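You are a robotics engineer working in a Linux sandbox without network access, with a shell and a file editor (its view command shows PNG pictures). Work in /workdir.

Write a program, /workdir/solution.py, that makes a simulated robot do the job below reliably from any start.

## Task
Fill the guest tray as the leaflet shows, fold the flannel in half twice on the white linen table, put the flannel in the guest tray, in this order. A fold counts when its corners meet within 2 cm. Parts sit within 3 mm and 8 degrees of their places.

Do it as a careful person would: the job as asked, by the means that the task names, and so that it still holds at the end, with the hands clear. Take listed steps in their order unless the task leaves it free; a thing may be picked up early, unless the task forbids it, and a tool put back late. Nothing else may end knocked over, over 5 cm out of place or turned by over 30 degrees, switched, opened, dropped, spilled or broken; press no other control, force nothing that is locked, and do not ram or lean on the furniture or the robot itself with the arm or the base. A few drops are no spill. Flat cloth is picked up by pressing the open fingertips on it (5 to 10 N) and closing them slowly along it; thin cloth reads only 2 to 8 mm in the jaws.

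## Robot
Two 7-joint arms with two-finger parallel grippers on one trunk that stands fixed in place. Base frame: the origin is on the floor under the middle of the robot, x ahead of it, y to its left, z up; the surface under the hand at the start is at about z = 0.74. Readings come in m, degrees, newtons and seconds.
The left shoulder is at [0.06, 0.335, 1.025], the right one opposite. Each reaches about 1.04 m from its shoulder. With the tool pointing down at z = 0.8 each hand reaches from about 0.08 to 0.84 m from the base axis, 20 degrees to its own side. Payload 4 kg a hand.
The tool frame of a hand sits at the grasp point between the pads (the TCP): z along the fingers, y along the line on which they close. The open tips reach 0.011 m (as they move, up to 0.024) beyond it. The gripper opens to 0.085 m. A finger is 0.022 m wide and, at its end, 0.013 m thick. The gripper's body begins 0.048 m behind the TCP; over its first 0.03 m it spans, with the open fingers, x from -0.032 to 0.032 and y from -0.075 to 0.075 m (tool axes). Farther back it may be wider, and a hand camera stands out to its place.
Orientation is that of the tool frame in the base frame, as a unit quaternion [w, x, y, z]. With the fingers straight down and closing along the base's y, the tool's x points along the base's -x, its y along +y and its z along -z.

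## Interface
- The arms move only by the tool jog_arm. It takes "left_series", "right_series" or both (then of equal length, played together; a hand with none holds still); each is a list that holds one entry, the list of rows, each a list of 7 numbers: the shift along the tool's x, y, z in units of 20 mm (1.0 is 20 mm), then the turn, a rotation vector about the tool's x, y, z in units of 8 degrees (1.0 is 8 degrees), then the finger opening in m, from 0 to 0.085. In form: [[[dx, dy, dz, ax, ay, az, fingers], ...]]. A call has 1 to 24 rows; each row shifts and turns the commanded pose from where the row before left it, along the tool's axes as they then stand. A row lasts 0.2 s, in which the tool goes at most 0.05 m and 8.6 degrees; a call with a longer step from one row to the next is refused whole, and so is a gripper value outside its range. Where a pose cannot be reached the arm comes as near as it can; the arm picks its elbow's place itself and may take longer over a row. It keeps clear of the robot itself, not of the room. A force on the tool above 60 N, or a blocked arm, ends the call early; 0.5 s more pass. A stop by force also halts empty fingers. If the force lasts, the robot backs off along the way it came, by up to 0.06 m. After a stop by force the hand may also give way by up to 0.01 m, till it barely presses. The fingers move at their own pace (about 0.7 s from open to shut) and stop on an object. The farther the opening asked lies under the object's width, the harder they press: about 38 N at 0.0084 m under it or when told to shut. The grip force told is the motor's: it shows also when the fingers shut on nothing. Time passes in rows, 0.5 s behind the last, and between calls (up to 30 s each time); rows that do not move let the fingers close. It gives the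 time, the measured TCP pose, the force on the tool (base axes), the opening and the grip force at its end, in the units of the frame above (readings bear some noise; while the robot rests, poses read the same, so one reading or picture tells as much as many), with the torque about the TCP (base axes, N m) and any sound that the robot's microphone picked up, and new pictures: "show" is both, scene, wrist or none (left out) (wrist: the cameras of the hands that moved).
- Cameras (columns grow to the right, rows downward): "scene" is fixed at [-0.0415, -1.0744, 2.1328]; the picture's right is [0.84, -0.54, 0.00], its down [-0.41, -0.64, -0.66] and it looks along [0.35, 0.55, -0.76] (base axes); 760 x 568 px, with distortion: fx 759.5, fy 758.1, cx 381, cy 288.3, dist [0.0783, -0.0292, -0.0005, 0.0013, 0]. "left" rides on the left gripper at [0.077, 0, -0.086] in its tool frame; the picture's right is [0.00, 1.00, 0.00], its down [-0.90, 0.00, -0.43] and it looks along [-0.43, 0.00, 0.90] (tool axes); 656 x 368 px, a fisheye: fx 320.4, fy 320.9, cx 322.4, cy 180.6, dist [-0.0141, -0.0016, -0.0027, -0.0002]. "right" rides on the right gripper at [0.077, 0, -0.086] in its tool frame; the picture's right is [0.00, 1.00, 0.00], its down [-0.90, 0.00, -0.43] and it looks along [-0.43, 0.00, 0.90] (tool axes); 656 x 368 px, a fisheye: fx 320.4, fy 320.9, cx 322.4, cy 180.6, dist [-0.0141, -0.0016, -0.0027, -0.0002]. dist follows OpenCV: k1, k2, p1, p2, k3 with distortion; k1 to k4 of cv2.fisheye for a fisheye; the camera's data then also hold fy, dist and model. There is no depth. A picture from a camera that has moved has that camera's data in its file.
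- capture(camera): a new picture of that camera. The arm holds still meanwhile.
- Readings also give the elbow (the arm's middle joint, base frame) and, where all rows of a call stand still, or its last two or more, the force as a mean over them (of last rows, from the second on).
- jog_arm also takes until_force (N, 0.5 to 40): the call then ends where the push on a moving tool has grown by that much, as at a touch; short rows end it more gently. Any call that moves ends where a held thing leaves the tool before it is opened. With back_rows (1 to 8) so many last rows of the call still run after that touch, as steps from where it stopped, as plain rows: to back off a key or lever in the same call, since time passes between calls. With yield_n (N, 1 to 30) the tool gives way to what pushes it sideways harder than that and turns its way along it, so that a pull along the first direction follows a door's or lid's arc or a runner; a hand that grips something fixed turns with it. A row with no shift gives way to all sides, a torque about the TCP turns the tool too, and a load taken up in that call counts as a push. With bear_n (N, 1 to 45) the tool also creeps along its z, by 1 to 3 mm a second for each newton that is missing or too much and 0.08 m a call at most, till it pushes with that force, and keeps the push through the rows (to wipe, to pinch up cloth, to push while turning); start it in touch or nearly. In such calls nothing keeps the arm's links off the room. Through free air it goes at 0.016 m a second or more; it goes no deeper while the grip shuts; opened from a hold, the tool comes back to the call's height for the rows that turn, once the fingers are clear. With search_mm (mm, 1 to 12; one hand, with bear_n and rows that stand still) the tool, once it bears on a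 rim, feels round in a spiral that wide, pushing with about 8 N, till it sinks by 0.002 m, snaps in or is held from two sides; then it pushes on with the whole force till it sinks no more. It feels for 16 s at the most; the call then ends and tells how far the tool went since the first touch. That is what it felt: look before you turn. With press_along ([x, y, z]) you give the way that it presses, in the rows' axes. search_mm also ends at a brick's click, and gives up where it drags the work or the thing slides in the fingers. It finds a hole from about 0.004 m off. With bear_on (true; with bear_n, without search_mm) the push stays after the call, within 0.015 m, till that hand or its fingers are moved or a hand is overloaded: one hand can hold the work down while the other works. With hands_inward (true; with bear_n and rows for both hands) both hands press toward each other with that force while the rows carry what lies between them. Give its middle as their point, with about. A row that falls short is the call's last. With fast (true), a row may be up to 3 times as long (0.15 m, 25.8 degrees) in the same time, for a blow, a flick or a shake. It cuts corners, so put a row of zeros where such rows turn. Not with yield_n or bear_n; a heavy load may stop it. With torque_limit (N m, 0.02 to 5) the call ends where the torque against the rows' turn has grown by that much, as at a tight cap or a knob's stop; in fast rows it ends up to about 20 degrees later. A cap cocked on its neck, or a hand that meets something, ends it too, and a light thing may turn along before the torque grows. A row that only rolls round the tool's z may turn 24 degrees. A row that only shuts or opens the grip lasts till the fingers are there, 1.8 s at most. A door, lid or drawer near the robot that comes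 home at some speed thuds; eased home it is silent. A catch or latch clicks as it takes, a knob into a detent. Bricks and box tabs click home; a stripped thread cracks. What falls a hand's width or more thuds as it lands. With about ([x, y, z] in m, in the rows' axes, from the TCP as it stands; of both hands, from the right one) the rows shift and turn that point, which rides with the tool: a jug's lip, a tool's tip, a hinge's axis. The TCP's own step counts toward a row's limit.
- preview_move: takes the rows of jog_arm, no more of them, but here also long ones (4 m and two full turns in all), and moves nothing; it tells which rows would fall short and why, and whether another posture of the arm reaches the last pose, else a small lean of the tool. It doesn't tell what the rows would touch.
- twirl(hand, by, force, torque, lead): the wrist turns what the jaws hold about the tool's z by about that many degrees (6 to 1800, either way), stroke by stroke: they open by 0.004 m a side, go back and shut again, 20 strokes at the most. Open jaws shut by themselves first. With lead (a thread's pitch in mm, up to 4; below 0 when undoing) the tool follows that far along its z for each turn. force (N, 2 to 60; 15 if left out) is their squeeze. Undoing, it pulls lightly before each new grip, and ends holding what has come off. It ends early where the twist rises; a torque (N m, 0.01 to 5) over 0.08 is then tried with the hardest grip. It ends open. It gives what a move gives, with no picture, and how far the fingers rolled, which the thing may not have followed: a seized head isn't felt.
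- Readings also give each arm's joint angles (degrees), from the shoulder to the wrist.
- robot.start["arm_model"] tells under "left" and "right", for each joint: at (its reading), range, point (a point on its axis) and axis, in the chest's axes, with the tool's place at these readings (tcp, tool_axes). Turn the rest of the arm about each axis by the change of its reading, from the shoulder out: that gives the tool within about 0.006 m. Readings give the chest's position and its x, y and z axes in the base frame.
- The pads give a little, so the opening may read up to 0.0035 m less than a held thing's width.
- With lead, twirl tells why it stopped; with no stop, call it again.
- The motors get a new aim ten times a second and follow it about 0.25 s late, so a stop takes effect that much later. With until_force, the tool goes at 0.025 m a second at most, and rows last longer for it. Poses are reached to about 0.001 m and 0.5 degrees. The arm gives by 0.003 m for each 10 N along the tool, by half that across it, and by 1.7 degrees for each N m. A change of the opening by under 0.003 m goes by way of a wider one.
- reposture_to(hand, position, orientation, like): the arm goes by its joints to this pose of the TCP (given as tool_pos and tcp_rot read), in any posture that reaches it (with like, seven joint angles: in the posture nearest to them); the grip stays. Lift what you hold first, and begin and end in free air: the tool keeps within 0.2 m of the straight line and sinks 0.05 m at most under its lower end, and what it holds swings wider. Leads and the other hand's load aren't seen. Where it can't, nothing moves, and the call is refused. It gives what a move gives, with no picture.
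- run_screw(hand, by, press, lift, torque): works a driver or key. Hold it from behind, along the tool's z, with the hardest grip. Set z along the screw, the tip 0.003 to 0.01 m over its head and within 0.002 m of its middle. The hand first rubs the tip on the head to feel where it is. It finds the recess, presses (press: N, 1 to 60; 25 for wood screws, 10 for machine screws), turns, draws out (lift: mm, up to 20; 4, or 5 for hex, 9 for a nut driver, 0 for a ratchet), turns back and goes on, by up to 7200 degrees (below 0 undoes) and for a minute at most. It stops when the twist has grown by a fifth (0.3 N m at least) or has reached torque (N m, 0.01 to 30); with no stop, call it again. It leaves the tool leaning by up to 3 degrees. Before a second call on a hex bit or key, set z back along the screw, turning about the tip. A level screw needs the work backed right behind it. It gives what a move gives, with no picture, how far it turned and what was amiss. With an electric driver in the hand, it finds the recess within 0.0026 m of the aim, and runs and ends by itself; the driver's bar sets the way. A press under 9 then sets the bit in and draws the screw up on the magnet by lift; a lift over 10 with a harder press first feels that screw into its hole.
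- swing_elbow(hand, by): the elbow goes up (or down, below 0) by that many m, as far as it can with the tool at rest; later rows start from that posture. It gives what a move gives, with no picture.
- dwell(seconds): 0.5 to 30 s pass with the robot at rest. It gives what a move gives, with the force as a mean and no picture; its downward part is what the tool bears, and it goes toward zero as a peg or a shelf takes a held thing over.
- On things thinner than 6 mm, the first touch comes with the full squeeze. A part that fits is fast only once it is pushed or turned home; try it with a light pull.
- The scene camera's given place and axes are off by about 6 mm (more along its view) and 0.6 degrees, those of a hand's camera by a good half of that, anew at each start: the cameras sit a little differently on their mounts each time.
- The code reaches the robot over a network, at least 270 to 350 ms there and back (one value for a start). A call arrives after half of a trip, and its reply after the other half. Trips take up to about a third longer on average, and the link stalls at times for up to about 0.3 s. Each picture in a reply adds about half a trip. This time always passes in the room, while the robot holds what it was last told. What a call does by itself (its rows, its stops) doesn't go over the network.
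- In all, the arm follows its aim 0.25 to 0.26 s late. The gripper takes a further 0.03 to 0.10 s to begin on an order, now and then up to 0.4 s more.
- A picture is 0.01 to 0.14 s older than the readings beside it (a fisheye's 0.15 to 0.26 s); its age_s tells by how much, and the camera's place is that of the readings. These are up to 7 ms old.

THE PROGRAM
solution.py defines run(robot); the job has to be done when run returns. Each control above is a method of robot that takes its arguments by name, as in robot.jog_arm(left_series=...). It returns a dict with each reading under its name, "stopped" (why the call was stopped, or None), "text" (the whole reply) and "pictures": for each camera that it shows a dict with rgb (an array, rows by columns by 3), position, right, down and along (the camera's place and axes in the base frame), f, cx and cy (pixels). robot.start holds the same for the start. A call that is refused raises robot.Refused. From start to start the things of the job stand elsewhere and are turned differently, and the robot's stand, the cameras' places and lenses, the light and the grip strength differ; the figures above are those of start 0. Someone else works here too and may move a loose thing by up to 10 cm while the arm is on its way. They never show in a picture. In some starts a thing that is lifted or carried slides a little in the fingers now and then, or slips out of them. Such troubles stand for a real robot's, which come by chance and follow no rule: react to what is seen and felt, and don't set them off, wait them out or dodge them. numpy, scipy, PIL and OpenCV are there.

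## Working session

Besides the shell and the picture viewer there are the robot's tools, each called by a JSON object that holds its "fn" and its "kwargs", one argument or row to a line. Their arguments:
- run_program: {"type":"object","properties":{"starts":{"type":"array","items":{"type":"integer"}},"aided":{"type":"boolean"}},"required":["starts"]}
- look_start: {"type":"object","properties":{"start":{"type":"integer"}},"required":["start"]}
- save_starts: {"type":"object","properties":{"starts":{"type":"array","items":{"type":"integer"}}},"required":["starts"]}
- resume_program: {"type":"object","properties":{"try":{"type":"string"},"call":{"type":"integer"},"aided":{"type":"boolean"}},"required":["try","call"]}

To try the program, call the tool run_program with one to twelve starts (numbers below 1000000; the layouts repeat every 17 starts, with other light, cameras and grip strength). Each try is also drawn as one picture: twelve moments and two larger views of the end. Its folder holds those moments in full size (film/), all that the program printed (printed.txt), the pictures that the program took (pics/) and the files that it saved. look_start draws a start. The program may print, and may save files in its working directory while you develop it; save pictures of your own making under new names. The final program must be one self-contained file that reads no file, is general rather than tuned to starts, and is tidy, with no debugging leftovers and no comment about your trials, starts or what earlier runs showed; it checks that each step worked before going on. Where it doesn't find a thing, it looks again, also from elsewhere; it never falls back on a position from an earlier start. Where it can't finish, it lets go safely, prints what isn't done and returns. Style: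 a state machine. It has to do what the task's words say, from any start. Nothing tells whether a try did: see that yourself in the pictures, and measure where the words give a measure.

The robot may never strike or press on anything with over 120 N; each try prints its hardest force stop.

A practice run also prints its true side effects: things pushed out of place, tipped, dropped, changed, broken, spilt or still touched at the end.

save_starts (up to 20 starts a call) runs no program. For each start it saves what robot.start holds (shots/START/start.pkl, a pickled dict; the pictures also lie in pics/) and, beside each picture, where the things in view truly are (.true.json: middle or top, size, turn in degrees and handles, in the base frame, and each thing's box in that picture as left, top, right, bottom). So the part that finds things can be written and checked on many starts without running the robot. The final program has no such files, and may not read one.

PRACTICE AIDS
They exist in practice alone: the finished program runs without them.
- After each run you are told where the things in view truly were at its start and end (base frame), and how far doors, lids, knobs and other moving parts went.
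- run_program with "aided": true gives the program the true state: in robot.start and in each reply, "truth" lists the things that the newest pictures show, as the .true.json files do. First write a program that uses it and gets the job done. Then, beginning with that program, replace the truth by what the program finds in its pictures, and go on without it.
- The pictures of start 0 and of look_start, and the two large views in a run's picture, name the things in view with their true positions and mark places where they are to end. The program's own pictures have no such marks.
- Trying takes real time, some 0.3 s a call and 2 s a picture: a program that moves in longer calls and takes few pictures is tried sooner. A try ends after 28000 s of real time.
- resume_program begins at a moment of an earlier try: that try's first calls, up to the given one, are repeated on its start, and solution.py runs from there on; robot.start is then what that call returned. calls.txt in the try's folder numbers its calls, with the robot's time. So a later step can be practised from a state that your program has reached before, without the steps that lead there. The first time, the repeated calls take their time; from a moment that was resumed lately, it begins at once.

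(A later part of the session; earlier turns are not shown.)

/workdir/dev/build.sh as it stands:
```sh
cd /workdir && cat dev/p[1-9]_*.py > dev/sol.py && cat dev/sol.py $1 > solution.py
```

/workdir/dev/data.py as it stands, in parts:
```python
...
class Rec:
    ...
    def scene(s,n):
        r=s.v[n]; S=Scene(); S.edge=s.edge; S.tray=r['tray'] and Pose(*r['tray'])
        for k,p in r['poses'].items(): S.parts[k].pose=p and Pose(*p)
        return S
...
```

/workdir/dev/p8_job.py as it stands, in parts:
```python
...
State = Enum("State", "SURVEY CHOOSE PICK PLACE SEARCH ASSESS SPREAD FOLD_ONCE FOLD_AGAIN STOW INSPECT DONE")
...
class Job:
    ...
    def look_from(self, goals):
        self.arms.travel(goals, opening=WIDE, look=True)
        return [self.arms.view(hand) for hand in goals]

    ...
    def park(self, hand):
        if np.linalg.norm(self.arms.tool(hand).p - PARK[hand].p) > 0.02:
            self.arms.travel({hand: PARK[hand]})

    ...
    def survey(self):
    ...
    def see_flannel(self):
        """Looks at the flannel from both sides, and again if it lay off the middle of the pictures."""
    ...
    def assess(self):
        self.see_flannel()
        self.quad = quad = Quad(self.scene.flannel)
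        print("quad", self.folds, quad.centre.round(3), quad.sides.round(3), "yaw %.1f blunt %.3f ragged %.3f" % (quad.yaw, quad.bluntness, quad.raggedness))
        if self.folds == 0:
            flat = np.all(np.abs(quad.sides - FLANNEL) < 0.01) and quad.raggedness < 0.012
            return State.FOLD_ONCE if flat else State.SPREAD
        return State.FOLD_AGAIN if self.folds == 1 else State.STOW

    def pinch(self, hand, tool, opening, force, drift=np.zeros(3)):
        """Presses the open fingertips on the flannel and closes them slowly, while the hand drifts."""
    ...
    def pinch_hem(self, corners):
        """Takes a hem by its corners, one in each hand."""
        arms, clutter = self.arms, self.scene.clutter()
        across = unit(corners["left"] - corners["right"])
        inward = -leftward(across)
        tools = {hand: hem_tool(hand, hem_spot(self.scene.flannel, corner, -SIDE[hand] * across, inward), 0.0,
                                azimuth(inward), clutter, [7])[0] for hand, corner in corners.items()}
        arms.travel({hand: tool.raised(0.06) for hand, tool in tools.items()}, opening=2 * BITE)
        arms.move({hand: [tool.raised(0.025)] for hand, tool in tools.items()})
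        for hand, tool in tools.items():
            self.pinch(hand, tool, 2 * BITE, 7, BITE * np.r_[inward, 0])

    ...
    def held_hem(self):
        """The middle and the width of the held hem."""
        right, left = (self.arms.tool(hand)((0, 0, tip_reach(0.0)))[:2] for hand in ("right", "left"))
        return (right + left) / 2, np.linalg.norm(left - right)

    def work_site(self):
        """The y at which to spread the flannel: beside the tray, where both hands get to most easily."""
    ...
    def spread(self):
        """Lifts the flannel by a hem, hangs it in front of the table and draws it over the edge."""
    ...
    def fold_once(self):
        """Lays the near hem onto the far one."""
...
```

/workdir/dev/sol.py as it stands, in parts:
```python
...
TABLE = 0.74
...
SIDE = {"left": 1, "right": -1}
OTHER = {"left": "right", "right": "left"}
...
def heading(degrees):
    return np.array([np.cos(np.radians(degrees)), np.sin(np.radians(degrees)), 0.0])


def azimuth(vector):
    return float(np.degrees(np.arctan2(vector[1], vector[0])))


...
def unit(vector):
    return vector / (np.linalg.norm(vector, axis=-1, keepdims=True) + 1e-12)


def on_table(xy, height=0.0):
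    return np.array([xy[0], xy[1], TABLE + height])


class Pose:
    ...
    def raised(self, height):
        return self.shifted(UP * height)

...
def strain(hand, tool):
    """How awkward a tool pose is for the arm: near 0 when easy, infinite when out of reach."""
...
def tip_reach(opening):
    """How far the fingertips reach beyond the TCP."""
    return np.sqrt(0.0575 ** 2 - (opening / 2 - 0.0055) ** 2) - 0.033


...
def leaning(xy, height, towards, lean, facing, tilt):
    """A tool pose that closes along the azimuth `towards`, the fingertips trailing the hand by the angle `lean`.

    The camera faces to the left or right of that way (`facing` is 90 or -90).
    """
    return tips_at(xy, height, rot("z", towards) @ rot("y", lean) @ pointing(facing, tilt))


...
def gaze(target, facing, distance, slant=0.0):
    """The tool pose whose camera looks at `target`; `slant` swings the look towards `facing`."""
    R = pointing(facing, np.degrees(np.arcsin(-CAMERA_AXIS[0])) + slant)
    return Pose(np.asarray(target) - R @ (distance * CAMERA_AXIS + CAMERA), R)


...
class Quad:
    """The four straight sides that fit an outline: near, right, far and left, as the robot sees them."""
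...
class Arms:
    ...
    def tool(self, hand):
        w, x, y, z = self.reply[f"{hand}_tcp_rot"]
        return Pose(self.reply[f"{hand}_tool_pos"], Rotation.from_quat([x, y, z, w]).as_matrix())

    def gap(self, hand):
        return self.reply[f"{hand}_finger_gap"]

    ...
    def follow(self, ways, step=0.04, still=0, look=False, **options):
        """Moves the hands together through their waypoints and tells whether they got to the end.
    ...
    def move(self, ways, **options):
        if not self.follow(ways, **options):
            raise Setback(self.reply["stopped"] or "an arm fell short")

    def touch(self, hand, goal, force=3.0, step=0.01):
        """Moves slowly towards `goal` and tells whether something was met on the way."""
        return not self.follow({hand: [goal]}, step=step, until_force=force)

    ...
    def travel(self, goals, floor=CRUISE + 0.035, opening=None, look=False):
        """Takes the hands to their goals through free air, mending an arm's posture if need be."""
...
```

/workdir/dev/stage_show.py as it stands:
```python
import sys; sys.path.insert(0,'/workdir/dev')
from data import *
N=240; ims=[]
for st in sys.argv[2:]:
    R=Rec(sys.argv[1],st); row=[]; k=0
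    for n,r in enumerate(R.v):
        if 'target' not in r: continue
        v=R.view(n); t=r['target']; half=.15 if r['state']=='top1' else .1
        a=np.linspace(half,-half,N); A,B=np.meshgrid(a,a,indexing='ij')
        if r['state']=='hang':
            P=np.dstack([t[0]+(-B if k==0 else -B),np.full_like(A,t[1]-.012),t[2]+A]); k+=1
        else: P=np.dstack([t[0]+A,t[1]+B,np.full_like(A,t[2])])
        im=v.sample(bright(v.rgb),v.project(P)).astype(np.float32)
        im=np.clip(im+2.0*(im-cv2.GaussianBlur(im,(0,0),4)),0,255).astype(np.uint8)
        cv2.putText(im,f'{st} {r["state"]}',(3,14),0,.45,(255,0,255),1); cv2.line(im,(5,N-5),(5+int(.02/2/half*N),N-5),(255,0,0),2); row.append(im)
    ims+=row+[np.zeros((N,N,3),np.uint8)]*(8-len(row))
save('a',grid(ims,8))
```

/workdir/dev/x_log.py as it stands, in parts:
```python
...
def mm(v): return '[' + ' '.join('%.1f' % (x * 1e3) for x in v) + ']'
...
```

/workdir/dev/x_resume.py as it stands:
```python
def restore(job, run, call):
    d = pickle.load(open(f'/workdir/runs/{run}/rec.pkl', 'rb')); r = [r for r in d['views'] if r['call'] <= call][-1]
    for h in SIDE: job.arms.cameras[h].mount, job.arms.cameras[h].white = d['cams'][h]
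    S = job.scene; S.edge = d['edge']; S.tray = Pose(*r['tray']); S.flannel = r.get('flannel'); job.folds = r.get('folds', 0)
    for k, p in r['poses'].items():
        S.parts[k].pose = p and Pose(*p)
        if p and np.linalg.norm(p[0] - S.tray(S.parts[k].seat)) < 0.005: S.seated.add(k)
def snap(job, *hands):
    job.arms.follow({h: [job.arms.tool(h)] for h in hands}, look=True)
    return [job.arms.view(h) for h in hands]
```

View /workdir/tmp/a.png

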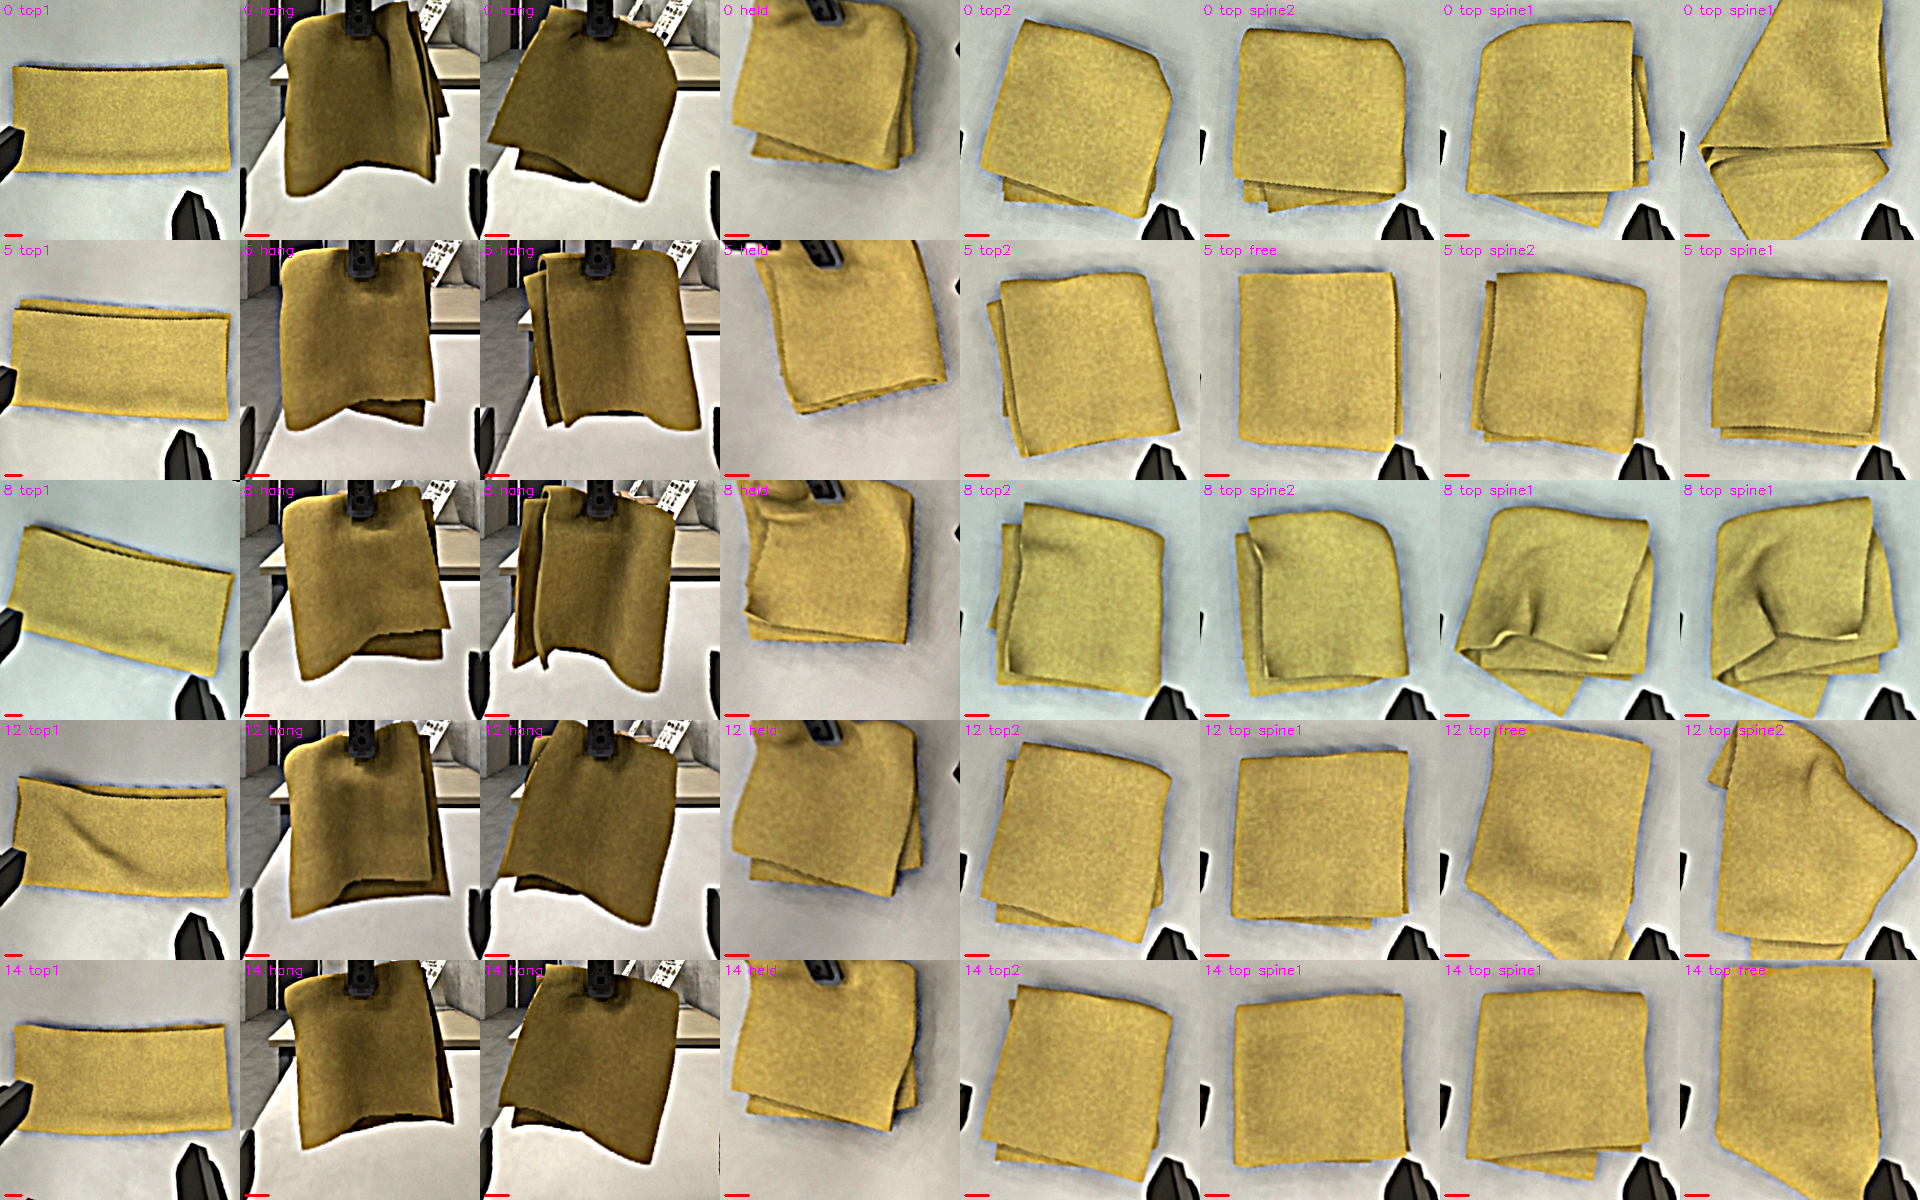

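```bash
cd /workdir
cat > dev/x_try.py <<'E'
def counter():
    n = int(open('/workdir/tmp/variant.txt').read()); open('/workdir/tmp/variant.txt', 'w').write(str(n + 1)); return n
def peek(job, hand, target, facing, slant, d, tag):
    CUR['state'] = tag
    try: job.look_from({hand: gaze(target, facing, d, slant)}); REC[-1]['target'] = target
    except Setback as e: print(tag, e)
    CUR['state'] = 'x'
def top(job, tag):
    CUR['state'] = 'assess'; job.see_flannel(); job.quad = Quad(job.scene.flannel); job.park('right')
    peek(job, 'left', on_table(job.quad.centre, .012), -20, 0, .24, tag)
def end_fold(job, hand, start, far, op, bite, lean0, lean1, tag):
    arms = job.arms; az = azimuth(far - start); ahead = heading(az); h = .022
    facing = min((90, -90), key=lambda f: strain(hand, leaning(start, 0, az, 0, f, 0)))
    at = lambda xy, z, l=0: leaning(xy, z, az, l, facing, 0)
    spot = start + (bite - op / 2) * ahead[:2]; tool = at(spot, 0, -lean0)
    job.park(OTHER[hand]); arms.travel({hand: tool.raised(0.06)}, opening=op); arms.move({hand: [tool.raised(0.03)]})
    arms.touch(hand, tool.raised(-.02), 2.5); z = arms.tool(hand)((0, 0, tip_reach(0)))[2] - TABLE; tool = arms.tool(hand)
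    steps = np.linspace(0, 1, int(op / .004) + 1)
    arms.move({hand: [(tool, op)] + [(at(spot + s * op / 2 * ahead[:2], z, -(lean0 + (lean1 - lean0) * s * s)), op * (1 - s)) for s in steps]}, still=3, bear_n=8, press_along=(-tool.R[2]).tolist())
    g = arms.gap(hand); CUR['state'] = 'exp ' + tag; snap(job, hand); REC[-1]['target'] = on_table(spot + .045 * heading(az + facing)[:2], .012)
    arms.move({hand: [at(start + s * (far - start), z) for s, z in ((0.04 + bite / .267, 0.036), (0.29, 0.074), (0.5, 0.089), (0.75, 0.076), (0.9, 0.044))]}, step=.02)
    end = far + (bite - .02) * ahead[:2]
    arms.move({hand: [at(end, h)]}, step=.01); print(tag, 'gap', g, arms.gap(hand))
    arms.follow({hand: [(at(end, h), .024)]}, still=1)
    arms.follow({hand: [(at(end + on * ahead[:2], h + up), .036) for on, up in ((.007, 0), (.045, .006), (.045, .05))]}, step=.01)
def reset(job):
    """top layer at the far side of the quarter, both hands; then as spread"""
    arms, edge, site, q = job.arms, job.scene.edge, job.work_site(), job.quad
    nl, nr, fr, fl = q.corners; ahead = heading(q.yaw); across = unit(fl - fr)
    tools = {h: leaning(c - SIDE[h] * .022 * across - .036 * ahead[:2], 0, q.yaw, 0, -90 * SIDE[h], 35) for h, c in (('left', fl), ('right', fr))}
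    arms.travel({h: t.raised(.06) for h, t in tools.items()}, opening=.03); arms.move({h: [t.raised(.035)] for h, t in tools.items()})
    for h, t in tools.items(): job.pinch(h, t, .03, 6)
    print('reset gaps', [arms.gap(h) for h in SIDE])
    middle, width = job.held_hem()
    def carry(way, **k): arms.follow({h: [(leaning(m + [0, s * width / 2], z, 0, 0, -90 * s, 35), *(o or [0.])) for m, z, *o in way] for h, s in SIDE.items()}, **k)
    low = np.array([edge - .035, site - .06])
    carry([(middle, .05), (middle - [.03, 0], .2), (low + [.06, 0], .36), (low, .3)], step=.03)
    carry([(low + [x, 0], z) for x, z in ((0, .065), (.055, .034), (.2, .024), (.335, .02))], step=.025)
    carry([(low + [.335, 0], .02, .016)], still=1); carry([(low + [.335 + on, 0], .02 + up, .03) for on, up in ((.007, 0), (.045, .006), (.045, .05))], step=.01)
    job.scene.flannel = np.array([low + [.2, .05]]); job.folds = 0
VARIANTS = dict(A=(.06, .035, 4, 4, .5), B=(.06, .035, 4, 12, .5), C=(.06, .035, 4, 4, .68), D=(.04, .02, 4, 8, .5))
def dev_run(job):
    arms = job.arms; scene = job.scene; first = counter()
    job.survey()
    for k in range(2):
        for _ in range(4):
            if job.assess() is not State.SPREAD: break
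            job.spread()
        else: return
        job.fold_once(); job.assess(); nl, nr, fr, fl = job.quad.corners
        peek(job, 'left', on_table(job.quad.centre, .006), -20, 0, .3, 'top1')
        name = 'ABCD'[(first + 2 * k + k * (first // 4)) % 4]; op, bite, l0, l1, lat = VARIANTS[name]
        end_fold(job, 'left', nr + lat * (fr - nr), nl + lat * (fl - nl), op, bite, l0, l1, name)
        scene.flannel = np.array([(nl + fl) / 2 * .75 + (nr + fr) / 2 * .25]); job.folds = 2
        top(job, 'top ' + name); peek(job, 'left', on_table(job.quad.centre, .008), -90, 35, .22, 'side ' + name)
        if k == 0: reset(job)
E
sed -i 's/azimuth(inward), clutter, \[7\])/azimuth(inward), clutter, [4])/; s/np.abs(quad.sides - FLANNEL) < 0.01)/np.abs(quad.sides - FLANNEL + 0.004) < 0.011)/' dev/p8_job.py
echo 0 > tmp/variant.txt; sh dev/build.sh "dev/x_log.py dev/x_resume.py dev/x_try.py"; grep -h -A1 "pinch" runs/039_start10/log.txt runs/037_start13/log.txt | cut -c1-200;  grep -h "pinch" runs/03[179]*/log.txt | awk '{print $5}' | sort -n | tr '\n' ' '
```

```text
  92.7   pinch right gap 3.2 tip [606.8 223.6 745.9]
  95.0   call 18 the force on the tool change l [523.5 405.7 767.9] F[0.2, 0.0, 0.4] T[0.03, -0.03, 0.01] gap 40.2
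--
  98.9   pinch left gap 2.7 tip [547.7 403.5 746.5]
 100.7   call 20 the held thing left the tool l [545.7 411.9 799.3] F[-0.1, -0.8, 1.0] T[0.05, 0.07, -0.02] gap 0.3 r [602.4 213.9 802.7] F[0.1, 0.8, 1.7] T[-0.1, 0.05, -0.01] gap 3.2
--
 401.7   pinch right gap 3.7 tip [522.2 267.7 745.6]
 403.8   call 136 the force on the tool change l [451.7 438.1 768.1] F[-0.1, -0.2, 1.1] T[0.01, 0.01, -0.01] gap 40.7
--
 407.6   pinch left gap 1.8 tip [476.5 437.3 746.1]
 409.3   call 138 the held thing left the tool l [474.5 442.7 788.6] F[0.6, -0.2, -0.3] T[0.02, 0.03, -0.03] gap 0.6 r [522.8 260.9 790.2] F[0.0, 0.4, 0.5] T[-0.07, 0.01, 0.05] gap 3.7
1.8 2.1 2.2 2.3 2.4 2.4 2.4 2.4 2.6 2.6 2.6 2.6 2.7 2.7 2.7 2.7 2.7 2.7 2.7 2.7 2.7 2.8 2.8 2.8 2.8 2.9 2.9 2.9 2.9 2.9 3.0 3.0 3.0 3.0 3.1 3.1 3.1 3.2 3.2 3.2 3.2 3.2 3.2 3.3 3.3 3.3 3.3 3.3 3.4 3.4 3.5 3.5 3.5 3.6 3.7 3.7 3.7 3.7 3.7 3.7 3.7 3.8 3.8 3.8 3.9 4.0 4.0 4.1 4.1 4.1 4.1 4.1 4.1 4.2 4.2 4.3 4.4 4.6 4.6 4.6 5.1 5.1 5.2 5.8 6.1 6.2 6.3 6.4 6.8 7.3 7.6 7.6 7.8 7.9 7.9 7.9 8.4 8.6 8.6 8.6 8.7 8.7 8.7 8.7 8.8 8.8 8.9 9.1 9.1 9.2 9.2 9.2 9.3 9.6 9.6 9.6 9.8 10.0 10.0 10.1 10.2 10.4 10.5 10.5 10.5 10.7 11.0 11.0 11.1 11.1 11.6 12.0 12.0 12.1 13.3 13.4 15.2 15.8 
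```

{"fn": "run_program", "kwargs": {
  "starts": [0,5,8,10,12,14],
  "aided": true
}}

```text
start 0: the program crashed; ended at 217 s after 64 calls; force stops 0; side effects: none; picture: runs/040_start0/film.png
truly, at the start (base frame, m): guest tray middle [0.603, -0.04, 0.754], turned -71.0 degrees; guest soap dish middle [0.428, -0.256, 0.753], turned -95.0 degrees; guest soap middle [0.385, -0.364, 0.751], turned -47.0 degrees; rinsing tumbler middle [0.707, -0.283, 0.783], turned -47.0 degrees; cotton pad jar middle [0.825, -0.258, 0.763], turned 97.0 degrees; jar lid middle [0.529, -0.511, 0.755], turned -13.0 degrees; small shampoo bottle middle [0.563, -0.401, 0.78], turned -155.0 degrees; small conditioner bottle middle [0.699, -0.464, 0.78], turned 71.0 degrees; small lotion bottle middle [0.456, -0.4, 0.78], turned 4.0 degrees; flannel middle [0.632, 0.219, 0.758]; white linen table top [0.685, 0.05, 0.74], turned 90.0 degrees; guest tray top [0.527, -0.065, 0.746], turned -71.0 degrees; guest tray leaflet middle [0.929, 0.05, 0.873], turned -90.0 degrees
truly, at the end (base frame, m): guest tray middle [0.603, -0.04, 0.754], turned -71.0 degrees; guest soap dish middle [0.428, -0.256, 0.753], turned -95.0 degrees; guest soap middle [0.385, -0.364, 0.751], turned -47.0 degrees; rinsing tumbler middle [0.707, -0.283, 0.783], turned -47.0 degrees; cotton pad jar middle [0.825, -0.258, 0.763], turned 97.0 degrees; jar lid middle [0.529, -0.511, 0.755], turned -13.0 degrees; small shampoo bottle middle [0.563, -0.401, 0.78], turned -155.0 degrees; small conditioner bottle middle [0.699, -0.464, 0.78], turned 71.0 degrees; small lotion bottle middle [0.456, -0.4, 0.78], turned 4.0 degrees; flannel middle [0.592, 0.405, 0.753]; white linen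 table top [0.685, 0.05, 0.74], turned 90.0 degrees; guest tray top [0.527, -0.065, 0.746], turned -71.0 degrees; guest tray leaflet middle [0.929, 0.05, 0.873], turned -90.0 degrees
quad 0 [0.618 0.224] [0.251 0.233 0.178 0.112] yaw 15.7 blunt 0.086 ragged 0.018
quad 0 [0.52  0.291] [0.265 0.257 0.255 0.268] yaw 5.7 blunt 0.010 ragged 0.011
quad 1 [0.596 0.299] [0.266 0.135 0.26  0.128] yaw 4.7 blunt 0.004 ragged 0.003
C gap 0.0073 0.0068
Traceback (most recent call last):
  File "solution.py", line 1115, in mend_posture
    self.call("reposture_to", hand=hand, position=high.p.tolist(), orientation=[w, x, y, z],
    ~~~~~~~~~^^^^^^^^^^^^^^^^^^^^^^^^^^^^^^^^^^^^^^^^^^^^^^^^^^^^^^^^^^^^^^^^^^^^^^^^^^^^^^^
  File "solution.py", line 1548, in call
    _call(self, control, **k); CUR['calls'] += 1; reply = self.reply; hands = [h for h in SIDE if h + '_series' in k or k.get('hand') == h]
    ~~~~~^^^^^^^^^^^^^^^^^^^^
  File "solution.py", line 1029, in call
    self.reply = getattr(self.robot, control)(**arguments)
                 ~~~~~~~~~~~~~~~~~~~~~~~~~~~~^^^^^^^^^^^^^
Refused: it found no way there; nothing moved

During handling of the above exception, another exception occurred:

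Traceback (most recent call last):
  File "solution.py", line 1584, in run
    try: globals().get('dev_run', Job.run)(j)
         ~~~~~~~~~~~~~~~~~~~~~~~~~~~~~~~~~^^^
  File "solution.py", line 1653, in dev_run
    if k == 0: reset(job)
               ~~~~~^^^^^
  File "solution.py", line 1628, in reset
    arms.travel({h: t.raised(.06) for h, t in tools.items()}, opening=.03); arms.move({h: [t.raised(.035)] for h, t in tools.items()})
    ~~~~~~~~~~~^^^^^^^^^^^^^^^^^^^^^^^^^^^^^^^^^^^^^^^^^^^^^^^^^^^^^^^^^^^
  File "solution.py", line 1099, in travel
    if any([self.mend_posture(hand, goal, floor, arrived) for hand, goal in goals.items()]) or not arrived:
            ~~~~~~~~~~~~~~~~~^^^^^^^^^^^^^^^^^^^^^^^^^^^^
  File "solution.py", line 1118, in mend_posture
    raise Setback(f"the {hand} arm cannot get there ({refusal})")
<run_path>.Setback: the right arm cannot get there (it found no way there; nothing moved)

start 5: the program crashed; ended at 271 s after 76 calls; force stops 0; side effects: none; picture: runs/040_start5/film.png
truly, at the start (base frame, m): guest tray middle [0.614, -0.087, 0.754], turned 75.0 degrees; guest soap dish middle [0.475, -0.342, 0.753], turned -18.0 degrees; guest soap middle [0.604, -0.548, 0.751], turned -155.0 degrees; rinsing tumbler middle [0.92, -0.328, 0.783], turned -111.0 degrees; cotton pad jar middle [0.573, -0.343, 0.763], turned 11.0 degrees; jar lid middle [0.742, -0.427, 0.755], turned -160.0 degrees; small shampoo bottle middle [0.798, -0.353, 0.78], turned -140.0 degrees; small conditioner bottle middle [0.646, -0.363, 0.78], turned 55.0 degrees; small lotion bottle middle [0.583, -0.422, 0.78], turned 169.0 degrees; flannel middle [0.592, 0.209, 0.755]; white linen table top [0.735, 0.0, 0.74], turned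 90.0 degrees; guest tray top [0.692, -0.107, 0.746], turned 75.0 degrees
truly, at the end (base frame, m): guest tray middle [0.614, -0.087, 0.754], turned 75.0 degrees; guest soap dish middle [0.475, -0.342, 0.753], turned -18.0 degrees; guest soap middle [0.604, -0.548, 0.751], turned -155.0 degrees; rinsing tumbler middle [0.92, -0.328, 0.783], turned -111.0 degrees; cotton pad jar middle [0.573, -0.343, 0.763], turned 11.0 degrees; jar lid middle [0.742, -0.427, 0.755], turned -160.0 degrees; small shampoo bottle middle [0.798, -0.353, 0.78], turned -140.0 degrees; small conditioner bottle middle [0.646, -0.363, 0.78], turned 55.0 degrees; small lotion bottle middle [0.583, -0.422, 0.78], turned 169.0 degrees; flannel middle [0.684, 0.354, 0.753]; white linen table top [0.735, 0.0, 0.74], turned 90.0 degrees; guest tray top [0.692, -0.107, 0.746], turned 75.0 degrees
91] yaw -10.4 blunt 0.065 ragged 0.017
quad 0 [0.562 0.252] [0.266 0.263 0.252 0.264] yaw -0.6 blunt 0.005 ragged 0.005
quad 0 [0.561 0.244] [0.263 0.261 0.266 0.268] yaw -1.3 blunt 0.005 ragged 0.004
quad 1 [0.666 0.246] [0.268 0.132 0.257 0.132] yaw -5.9 blunt 0.006 ragged 0.006
B gap 0.0116 0.0116
Traceback (most recent call last):
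  File "solution.py", line 1115, in mend_posture
    self.call("reposture_to", hand=hand, position=high.p.tolist(), orientation=[w, x, y, z],
    ~~~~~~~~~^^^^^^^^^^^^^^^^^^^^^^^^^^^^^^^^^^^^^^^^^^^^^^^^^^^^^^^^^^^^^^^^^^^^^^^^^^^^^^^
  File "solution.py", line 1548, in call
    _call(self, control, **k); CUR['calls'] += 1; reply = self.reply; hands = [h for h in SIDE if h + '_series' in k or k.get('hand') == h]
    ~~~~~^^^^^^^^^^^^^^^^^^^^
  File "solution.py", line 1029, in call
    self.reply = getattr(self.robot, control)(**arguments)
                 ~~~~~~~~~~~~~~~~~~~~~~~~~~~~^^^^^^^^^^^^^
Refused: it found no way there; nothing moved

During handling of the above exception, another exception occurred:

Traceback (most recent call last):
  File "solution.py", line 1584, in run
    try: globals().get('dev_run', Job.run)(j)
         ~~~~~~~~~~~~~~~~~~~~~~~~~~~~~~~~~^^^
  File "solution.py", line 1653, in dev_run
    if k == 0: reset(job)
               ~~~~~^^^^^
  File "solution.py", line 1628, in reset
    arms.travel({h: t.raised(.06) for h, t in tools.items()}, opening=.03); arms.move({h: [t.raised(.035)] for h, t in tools.items()})
    ~~~~~~~~~~~^^^^^^^^^^^^^^^^^^^^^^^^^^^^^^^^^^^^^^^^^^^^^^^^^^^^^^^^^^^
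  File "solution.py", line 1099, in travel
    if any([self.mend_posture(hand, goal, floor, arrived) for hand, goal in goals.items()]) or not arrived:
            ~~~~~~~~~~~~~~~~~^^^^^^^^^^^^^^^^^^^^^^^^^^^^
  File "solution.py", line 1118, in mend_posture
    raise Setback(f"the {hand} arm cannot get there ({refusal})")
<run_path>.Setback: the left arm cannot get there (it found no way there; nothing moved)

start 8: the program crashed; ended at 132 s after 34 calls; force stops 0; side effects: guest flannel is still touched; picture: runs/040_start8/film.png
truly, at the start (base frame, m): guest tray middle [0.605, -0.124, 0.754], turned -72.0 degrees; guest soap dish middle [0.546, -0.336, 0.753], turned -160.0 degrees; guest soap middle [0.424, -0.413, 0.751], turned -66.0 degrees; rinsing tumbler middle [0.533, -0.446, 0.783], turned 99.0 degrees; cotton pad jar middle [0.413, -0.558, 0.763], turned 98.0 degrees; jar lid middle [0.834, -0.325, 0.755], turned -29.0 degrees; small shampoo bottle middle [0.353, -0.473, 0.78], turned 103.0 degrees; small conditioner bottle middle [0.667, -0.425, 0.78], turned 94.0 degrees; small lotion bottle middle [0.4, -0.347, 0.78], turned -89.0 degrees; flannel middle [0.503, 0.083, 0.757]; white linen table top [0.685, -0.05, 0.74], turned 90.0 degrees; guest tray top [0.528, -0.149, 0.746], turned -72.0 degrees
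truly, at the end (base frame, m): guest tray middle [0.605, -0.124, 0.754], turned -72.0 degrees; guest soap dish middle [0.546, -0.336, 0.753], turned -160.0 degrees; guest soap middle [0.424, -0.413, 0.751], turned -66.0 degrees; rinsing tumbler middle [0.533, -0.446, 0.783], turned 99.0 degrees; cotton pad jar middle [0.413, -0.558, 0.763], turned 98.0 degrees; jar lid middle [0.834, -0.325, 0.755], turned -29.0 degrees; small shampoo bottle middle [0.353, -0.473, 0.78], turned 103.0 degrees; small conditioner bottle middle [0.667, -0.425, 0.78], turned 94.0 degrees; small lotion bottle middle [0.4, -0.347, 0.78], turned -89.0 degrees; flannel middle [0.515, 0.214, 0.743]; white linen table top [0.685, -0.05, 0.74], turned 90.0 degrees; guest tray top [0.528, -0.149, 0.746], turned -72.0 degrees
quad 0 [0.486 0.092] [0.235 0.245 0.214 0.09 ] yaw 4.9 blunt 0.073 ragged 0.022
quad 0 [0.515 0.212] [0.262 0.261 0.254 0.261] yaw -3.2 blunt 0.007 ragged 0.008
Traceback (most recent call last):
  File "solution.py", line 1584, in run
    try: globals().get('dev_run', Job.run)(j)
         ~~~~~~~~~~~~~~~~~~~~~~~~~~~~~~~~~^^^
  File "solution.py", line 1647, in dev_run
    job.fold_once(); job.assess(); nl, nr, fr, fl = job.quad.corners
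    ~~~~~~~~~~~~~^^
  File "solution.py", line 1568, in g
    try: r = f(self, *a)
             ~^^^^^^^^^^
  File "solution.py", line 1457, in fold_once
    self.pinch_hem({"left": near_left, "right": near_right})
    ~~~~~~~~~~~~~~^^^^^^^^^^^^^^^^^^^^^^^^^^^^^^^^^^^^^^^^^^
  File "solution.py", line 1398, in pinch_hem
    self.pinch(hand, tool, 2 * BITE, 7, BITE * np.r_[inward, 0])
    ~~~~~~~~~~^^^^^^^^^^^^^^^^^^^^^^^^^^^^^^^^^^^^^^^^^^^^^^^^^^
  File "solution.py", line 1579, in pinch
    try: _pinch(self, hand, *a, **k)
         ~~~~~~^^^^^^^^^^^^^^^^^^^^^
  File "solution.py", line 1386, in pinch
    raise Setback("the fingers did not catch the flannel")
<run_path>.Setback: the fingers did not catch the flannel

start 10: the program crashed; ended at 226 s after 62 calls; force stops 0; side effects: none; picture: runs/040_start10/film.png
truly, at the start (base frame, m): guest tray middle [0.61, -0.04, 0.754], turned -89.0 degrees; guest soap dish middle [0.522, -0.211, 0.753], turned 70.0 degrees; guest soap middle [0.509, -0.37, 0.751], turned -166.0 degrees; rinsing tumbler middle [0.867, -0.32, 0.783], turned -167.0 degrees; cotton pad jar middle [0.567, -0.453, 0.763], turned -130.0 degrees; jar lid middle [0.689, -0.235, 0.755], turned -103.0 degrees; small shampoo bottle middle [0.772, -0.32, 0.78], turned 60.0 degrees; small conditioner bottle middle [0.581, -0.354, 0.78], turned 81.0 degrees; small lotion bottle middle [0.764, -0.406, 0.78], turned -88.0 degrees; flannel middle [0.645, 0.327, 0.756]; white linen table top [0.735, 0.1, 0.74], turned 90.0 degrees; guest tray top [0.529, -0.042, 0.746], turned -89.0 degrees
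truly, at the end (base frame, m): guest tray middle [0.61, -0.04, 0.754], turned -89.0 degrees; guest soap dish middle [0.522, -0.211, 0.753], turned 70.0 degrees; guest soap middle [0.509, -0.37, 0.751], turned -166.0 degrees; rinsing tumbler middle [0.867, -0.32, 0.783], turned -167.0 degrees; cotton pad jar middle [0.567, -0.453, 0.763], turned -130.0 degrees; jar lid middle [0.689, -0.235, 0.755], turned -103.0 degrees; small shampoo bottle middle [0.772, -0.32, 0.78], turned 60.0 degrees; small conditioner bottle middle [0.581, -0.354, 0.78], turned 81.0 degrees; small lotion bottle middle [0.764, -0.406, 0.78], turned -88.0 degrees; flannel middle [0.639, 0.364, 0.752]; white linen table top [0.735, 0.1, 0.74], turned 90.0 degrees; guest tray top [0.529, -0.042, 0.746], turned -89.0 degrees; guest tray leaflet middle [0.942, 0.031, 0.873], turned -99.0 degrees
quad 0 [0.627 0.331] [0.236 0.203 0.187 0.123] yaw 16.8 blunt 0.032 ragged 0.021
quad 0 [0.558 0.255] [0.262 0.261 0.259 0.268] yaw 0.3 blunt 0.007 ragged 0.006
quad 1 [0.642 0.251] [0.269 0.13  0.262 0.13 ] yaw 4.6 blunt 0.004 ragged 0.005
A gap 0.0083 0.0073
Traceback (most recent call last):
  File "solution.py", line 1115, in mend_posture
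    self.call("reposture_to", hand=hand, position=high.p.tolist(), orientation=[w, x, y, z],
    ~~~~~~~~~^^^^^^^^^^^^^^^^^^^^^^^^^^^^^^^^^^^^^^^^^^^^^^^^^^^^^^^^^^^^^^^^^^^^^^^^^^^^^^^
  File "solution.py", line 1548, in call
    _call(self, control, **k); CUR['calls'] += 1; reply = self.reply; hands = [h for h in SIDE if h + '_series' in k or k.get('hand') == h]
    ~~~~~^^^^^^^^^^^^^^^^^^^^
  File "solution.py", line 1029, in call
    self.reply = getattr(self.robot, control)(**arguments)
                 ~~~~~~~~~~~~~~~~~~~~~~~~~~~~^^^^^^^^^^^^^
Refused: it found no way there; nothing moved

During handling of the above exception, another exception occurred:

Traceback (most recent call last):
  File "solution.py", line 1584, in run
    try: globals().get('dev_run', Job.run)(j)
         ~~~~~~~~~~~~~~~~~~~~~~~~~~~~~~~~~^^^
  File "solution.py", line 1653, in dev_run
    if k == 0: reset(job)
               ~~~~~^^^^^
  File "solution.py", line 1628, in reset
    arms.travel({h: t.raised(.06) for h, t in tools.items()}, opening=.03); arms.move({h: [t.raised(.035)] for h, t in tools.items()})
    ~~~~~~~~~~~^^^^^^^^^^^^^^^^^^^^^^^^^^^^^^^^^^^^^^^^^^^^^^^^^^^^^^^^^^^
  File "solution.py", line 1099, in travel
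    if any([self.mend_posture(hand, goal, floor, arrived) for hand, goal in goals.items()]) or not arrived:
            ~~~~~~~~~~~~~~~~~^^^^^^^^^^^^^^^^^^^^^^^^^^^^
  File "solution.py", line 1118, in mend_posture
    raise Setback(f"the {hand} arm cannot get there ({refusal})")
<run_path>.Setback: the right arm cannot get there (it found no way there; nothing moved)

start 12: the program ran to its end; ended at 467 s after 137 calls; force stops 0; side effects: none; picture: runs/040_start12/film.png
truly, at the start (base frame, m): guest tray middle [0.568, -0.06, 0.754], turned -103.0 degrees; guest soap dish middle [0.398, -0.266, 0.753], turned -120.0 degrees; guest soap middle [0.602, -0.375, 0.751], turned -165.0 degrees; rinsing tumbler middle [0.758, -0.337, 0.783], turned 121.0 degrees; cotton pad jar middle [0.669, -0.453, 0.763], turned 61.0 degrees; jar lid middle [0.521, -0.305, 0.755], turned 18.0 degrees; small shampoo bottle middle [0.382, -0.377, 0.78], turned 162.0 degrees; small conditioner bottle middle [0.594, -0.232, 0.78], turned -31.0 degrees; small lotion bottle middle [0.631, -0.302, 0.78], turned -94.0 degrees; flannel middle [0.569, 0.277, 0.757]; white linen table top [0.685, 0.05, 0.74], turned 90.0 degrees; guest tray top [0.489, -0.043, 0.746], turned -103.0 degrees; guest tray leaflet middle [0.908, -0.036, 0.873], turned -88.0 degrees
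truly, at the end (base frame, m): guest tray middle [0.568, -0.06, 0.754], turned -103.0 degrees; guest soap dish middle [0.398, -0.266, 0.753], turned -120.0 degrees; guest soap middle [0.602, -0.375, 0.751], turned -165.0 degrees; rinsing tumbler middle [0.758, -0.337, 0.783], turned 121.0 degrees; cotton pad jar middle [0.669, -0.453, 0.763], turned 61.0 degrees; jar lid middle [0.521, -0.305, 0.755], turned 18.0 degrees; small shampoo bottle middle [0.382, -0.377, 0.78], turned 162.0 degrees; small conditioner bottle middle [0.594, -0.232, 0.78], turned -31.0 degrees; small lotion bottle middle [0.631, -0.302, 0.78], turned -94.0 degrees; flannel middle [0.586, 0.366, 0.752]; white linen table top [0.685, 0.05, 0.74], turned 90.0 degrees; guest tray top [0.489, -0.043, 0.746], turned -103.0 degrees
quad 0 [0.558 0.293] [0.234 0.217 0.194 0.119] yaw -27.1 blunt 0.028 ragged 0.023
quad 0 [0.511 0.266] [0.263 0.262 0.252 0.267] yaw 0.6 blunt 0.007 ragged 0.008
quad 0 [0.527 0.256] [0.261 0.261 0.264 0.266] yaw 0.4 blunt 0.006 ragged 0.006
quad 1 [0.602 0.26 ] [0.266 0.13  0.26  0.131] yaw 3.1 blunt 0.008 ragged 0.007
D gap 0.0038 0.0038
reset gaps [0.0039, 0.0037]
quad 0 [0.551 0.186] [0.233 0.271 0.176 0.236] yaw 8.5 blunt 0.043 ragged 0.035
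quad 0 [0.541 0.257] [0.268 0.277 0.218 0.213] yaw -12.4 blunt 0.050 ragged 0.048
quad 0 [0.514 0.255] [0.264 0.256 0.254 0.266] yaw 3.8 blunt 0.008 ragged 0.007
quad 1 [0.591 0.255] [0.267 0.13  0.261 0.129] yaw 5.2 blunt 0.005 ragged 0.006
B gap 0.0088 0.0083

start 14: the program ran to its end; ended at 421 s after 123 calls; force stops 0; side effects: none; picture: runs/040_start14/film.png
truly, at the start (base frame, m): guest tray middle [0.588, -0.033, 0.754], turned -90.0 degrees; guest soap dish middle [0.39, -0.198, 0.753], turned -8.0 degrees; guest soap middle [0.428, -0.448, 0.751], turned -154.0 degrees; rinsing tumbler middle [0.63, -0.338, 0.783], turned -85.0 degrees; cotton pad jar middle [0.748, -0.402, 0.763], turned 24.0 degrees; jar lid middle [0.48, -0.204, 0.755], turned -6.0 degrees; small shampoo bottle middle [0.627, -0.259, 0.78], turned 81.0 degrees; small conditioner bottle middle [0.528, -0.364, 0.78], turned 97.0 degrees; small lotion bottle middle [0.412, -0.337, 0.78], turned -82.0 degrees; flannel middle [0.63, 0.277, 0.755]; white linen table top [0.685, 0.05, 0.74], turned 90.0 degrees; guest tray top [0.507, -0.034, 0.746], turned -90.0 degrees
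truly, at the end (base frame, m): guest tray middle [0.591, -0.036, 0.754], turned -89.0 degrees; guest soap dish middle [0.39, -0.198, 0.753], turned -8.0 degrees; guest soap middle [0.428, -0.448, 0.751], turned -154.0 degrees; rinsing tumbler middle [0.63, -0.338, 0.783], turned -85.0 degrees; cotton pad jar middle [0.748, -0.402, 0.763], turned 24.0 degrees; jar lid middle [0.48, -0.204, 0.755], turned -6.0 degrees; small shampoo bottle middle [0.627, -0.259, 0.78], turned 81.0 degrees; small conditioner bottle middle [0.528, -0.364, 0.78], turned 97.0 degrees; small lotion bottle middle [0.412, -0.337, 0.78], turned -82.0 degrees; flannel middle [0.619, 0.336, 0.752]; white linen table top [0.685, 0.05, 0.74], turned 90.0 degrees; guest tray top [0.51, -0.037, 0.746], turned -89.0 degrees; guest tray leaflet middle [0.911, 0.155, 0.873], turned -91.0 degrees
quad 0 [0.608 0.295] [0.262 0.21  0.22  0.11 ] yaw 3.7 blunt 0.074 ragged 0.024
quad 0 [0.51  0.248] [0.264 0.263 0.256 0.265] yaw -0.8 blunt 0.008 ragged 0.008
quad 1 [0.586 0.245] [0.268 0.129 0.264 0.131] yaw 0.7 blunt 0.003 ragged 0.004
B gap 0.0096 0.0094
reset gaps [0.0039, 0.0042]
quad 0 [0.542 0.174] [0.224 0.223 0.18  0.286] yaw -2.5 blunt 0.072 ragged 0.035
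quad 0 [0.519 0.258] [0.264 0.246 0.232 0.266] yaw 1.9 blunt 0.023 ragged 0.023
quad 0 [0.524 0.256] [0.265 0.259 0.261 0.263] yaw -5.3 blunt 0.007 ragged 0.009
quad 1 [0.604 0.255] [0.266 0.13  0.267 0.128] yaw -9.7 blunt 0.004 ragged 0.003
D gap 0.0072 0.0043
```

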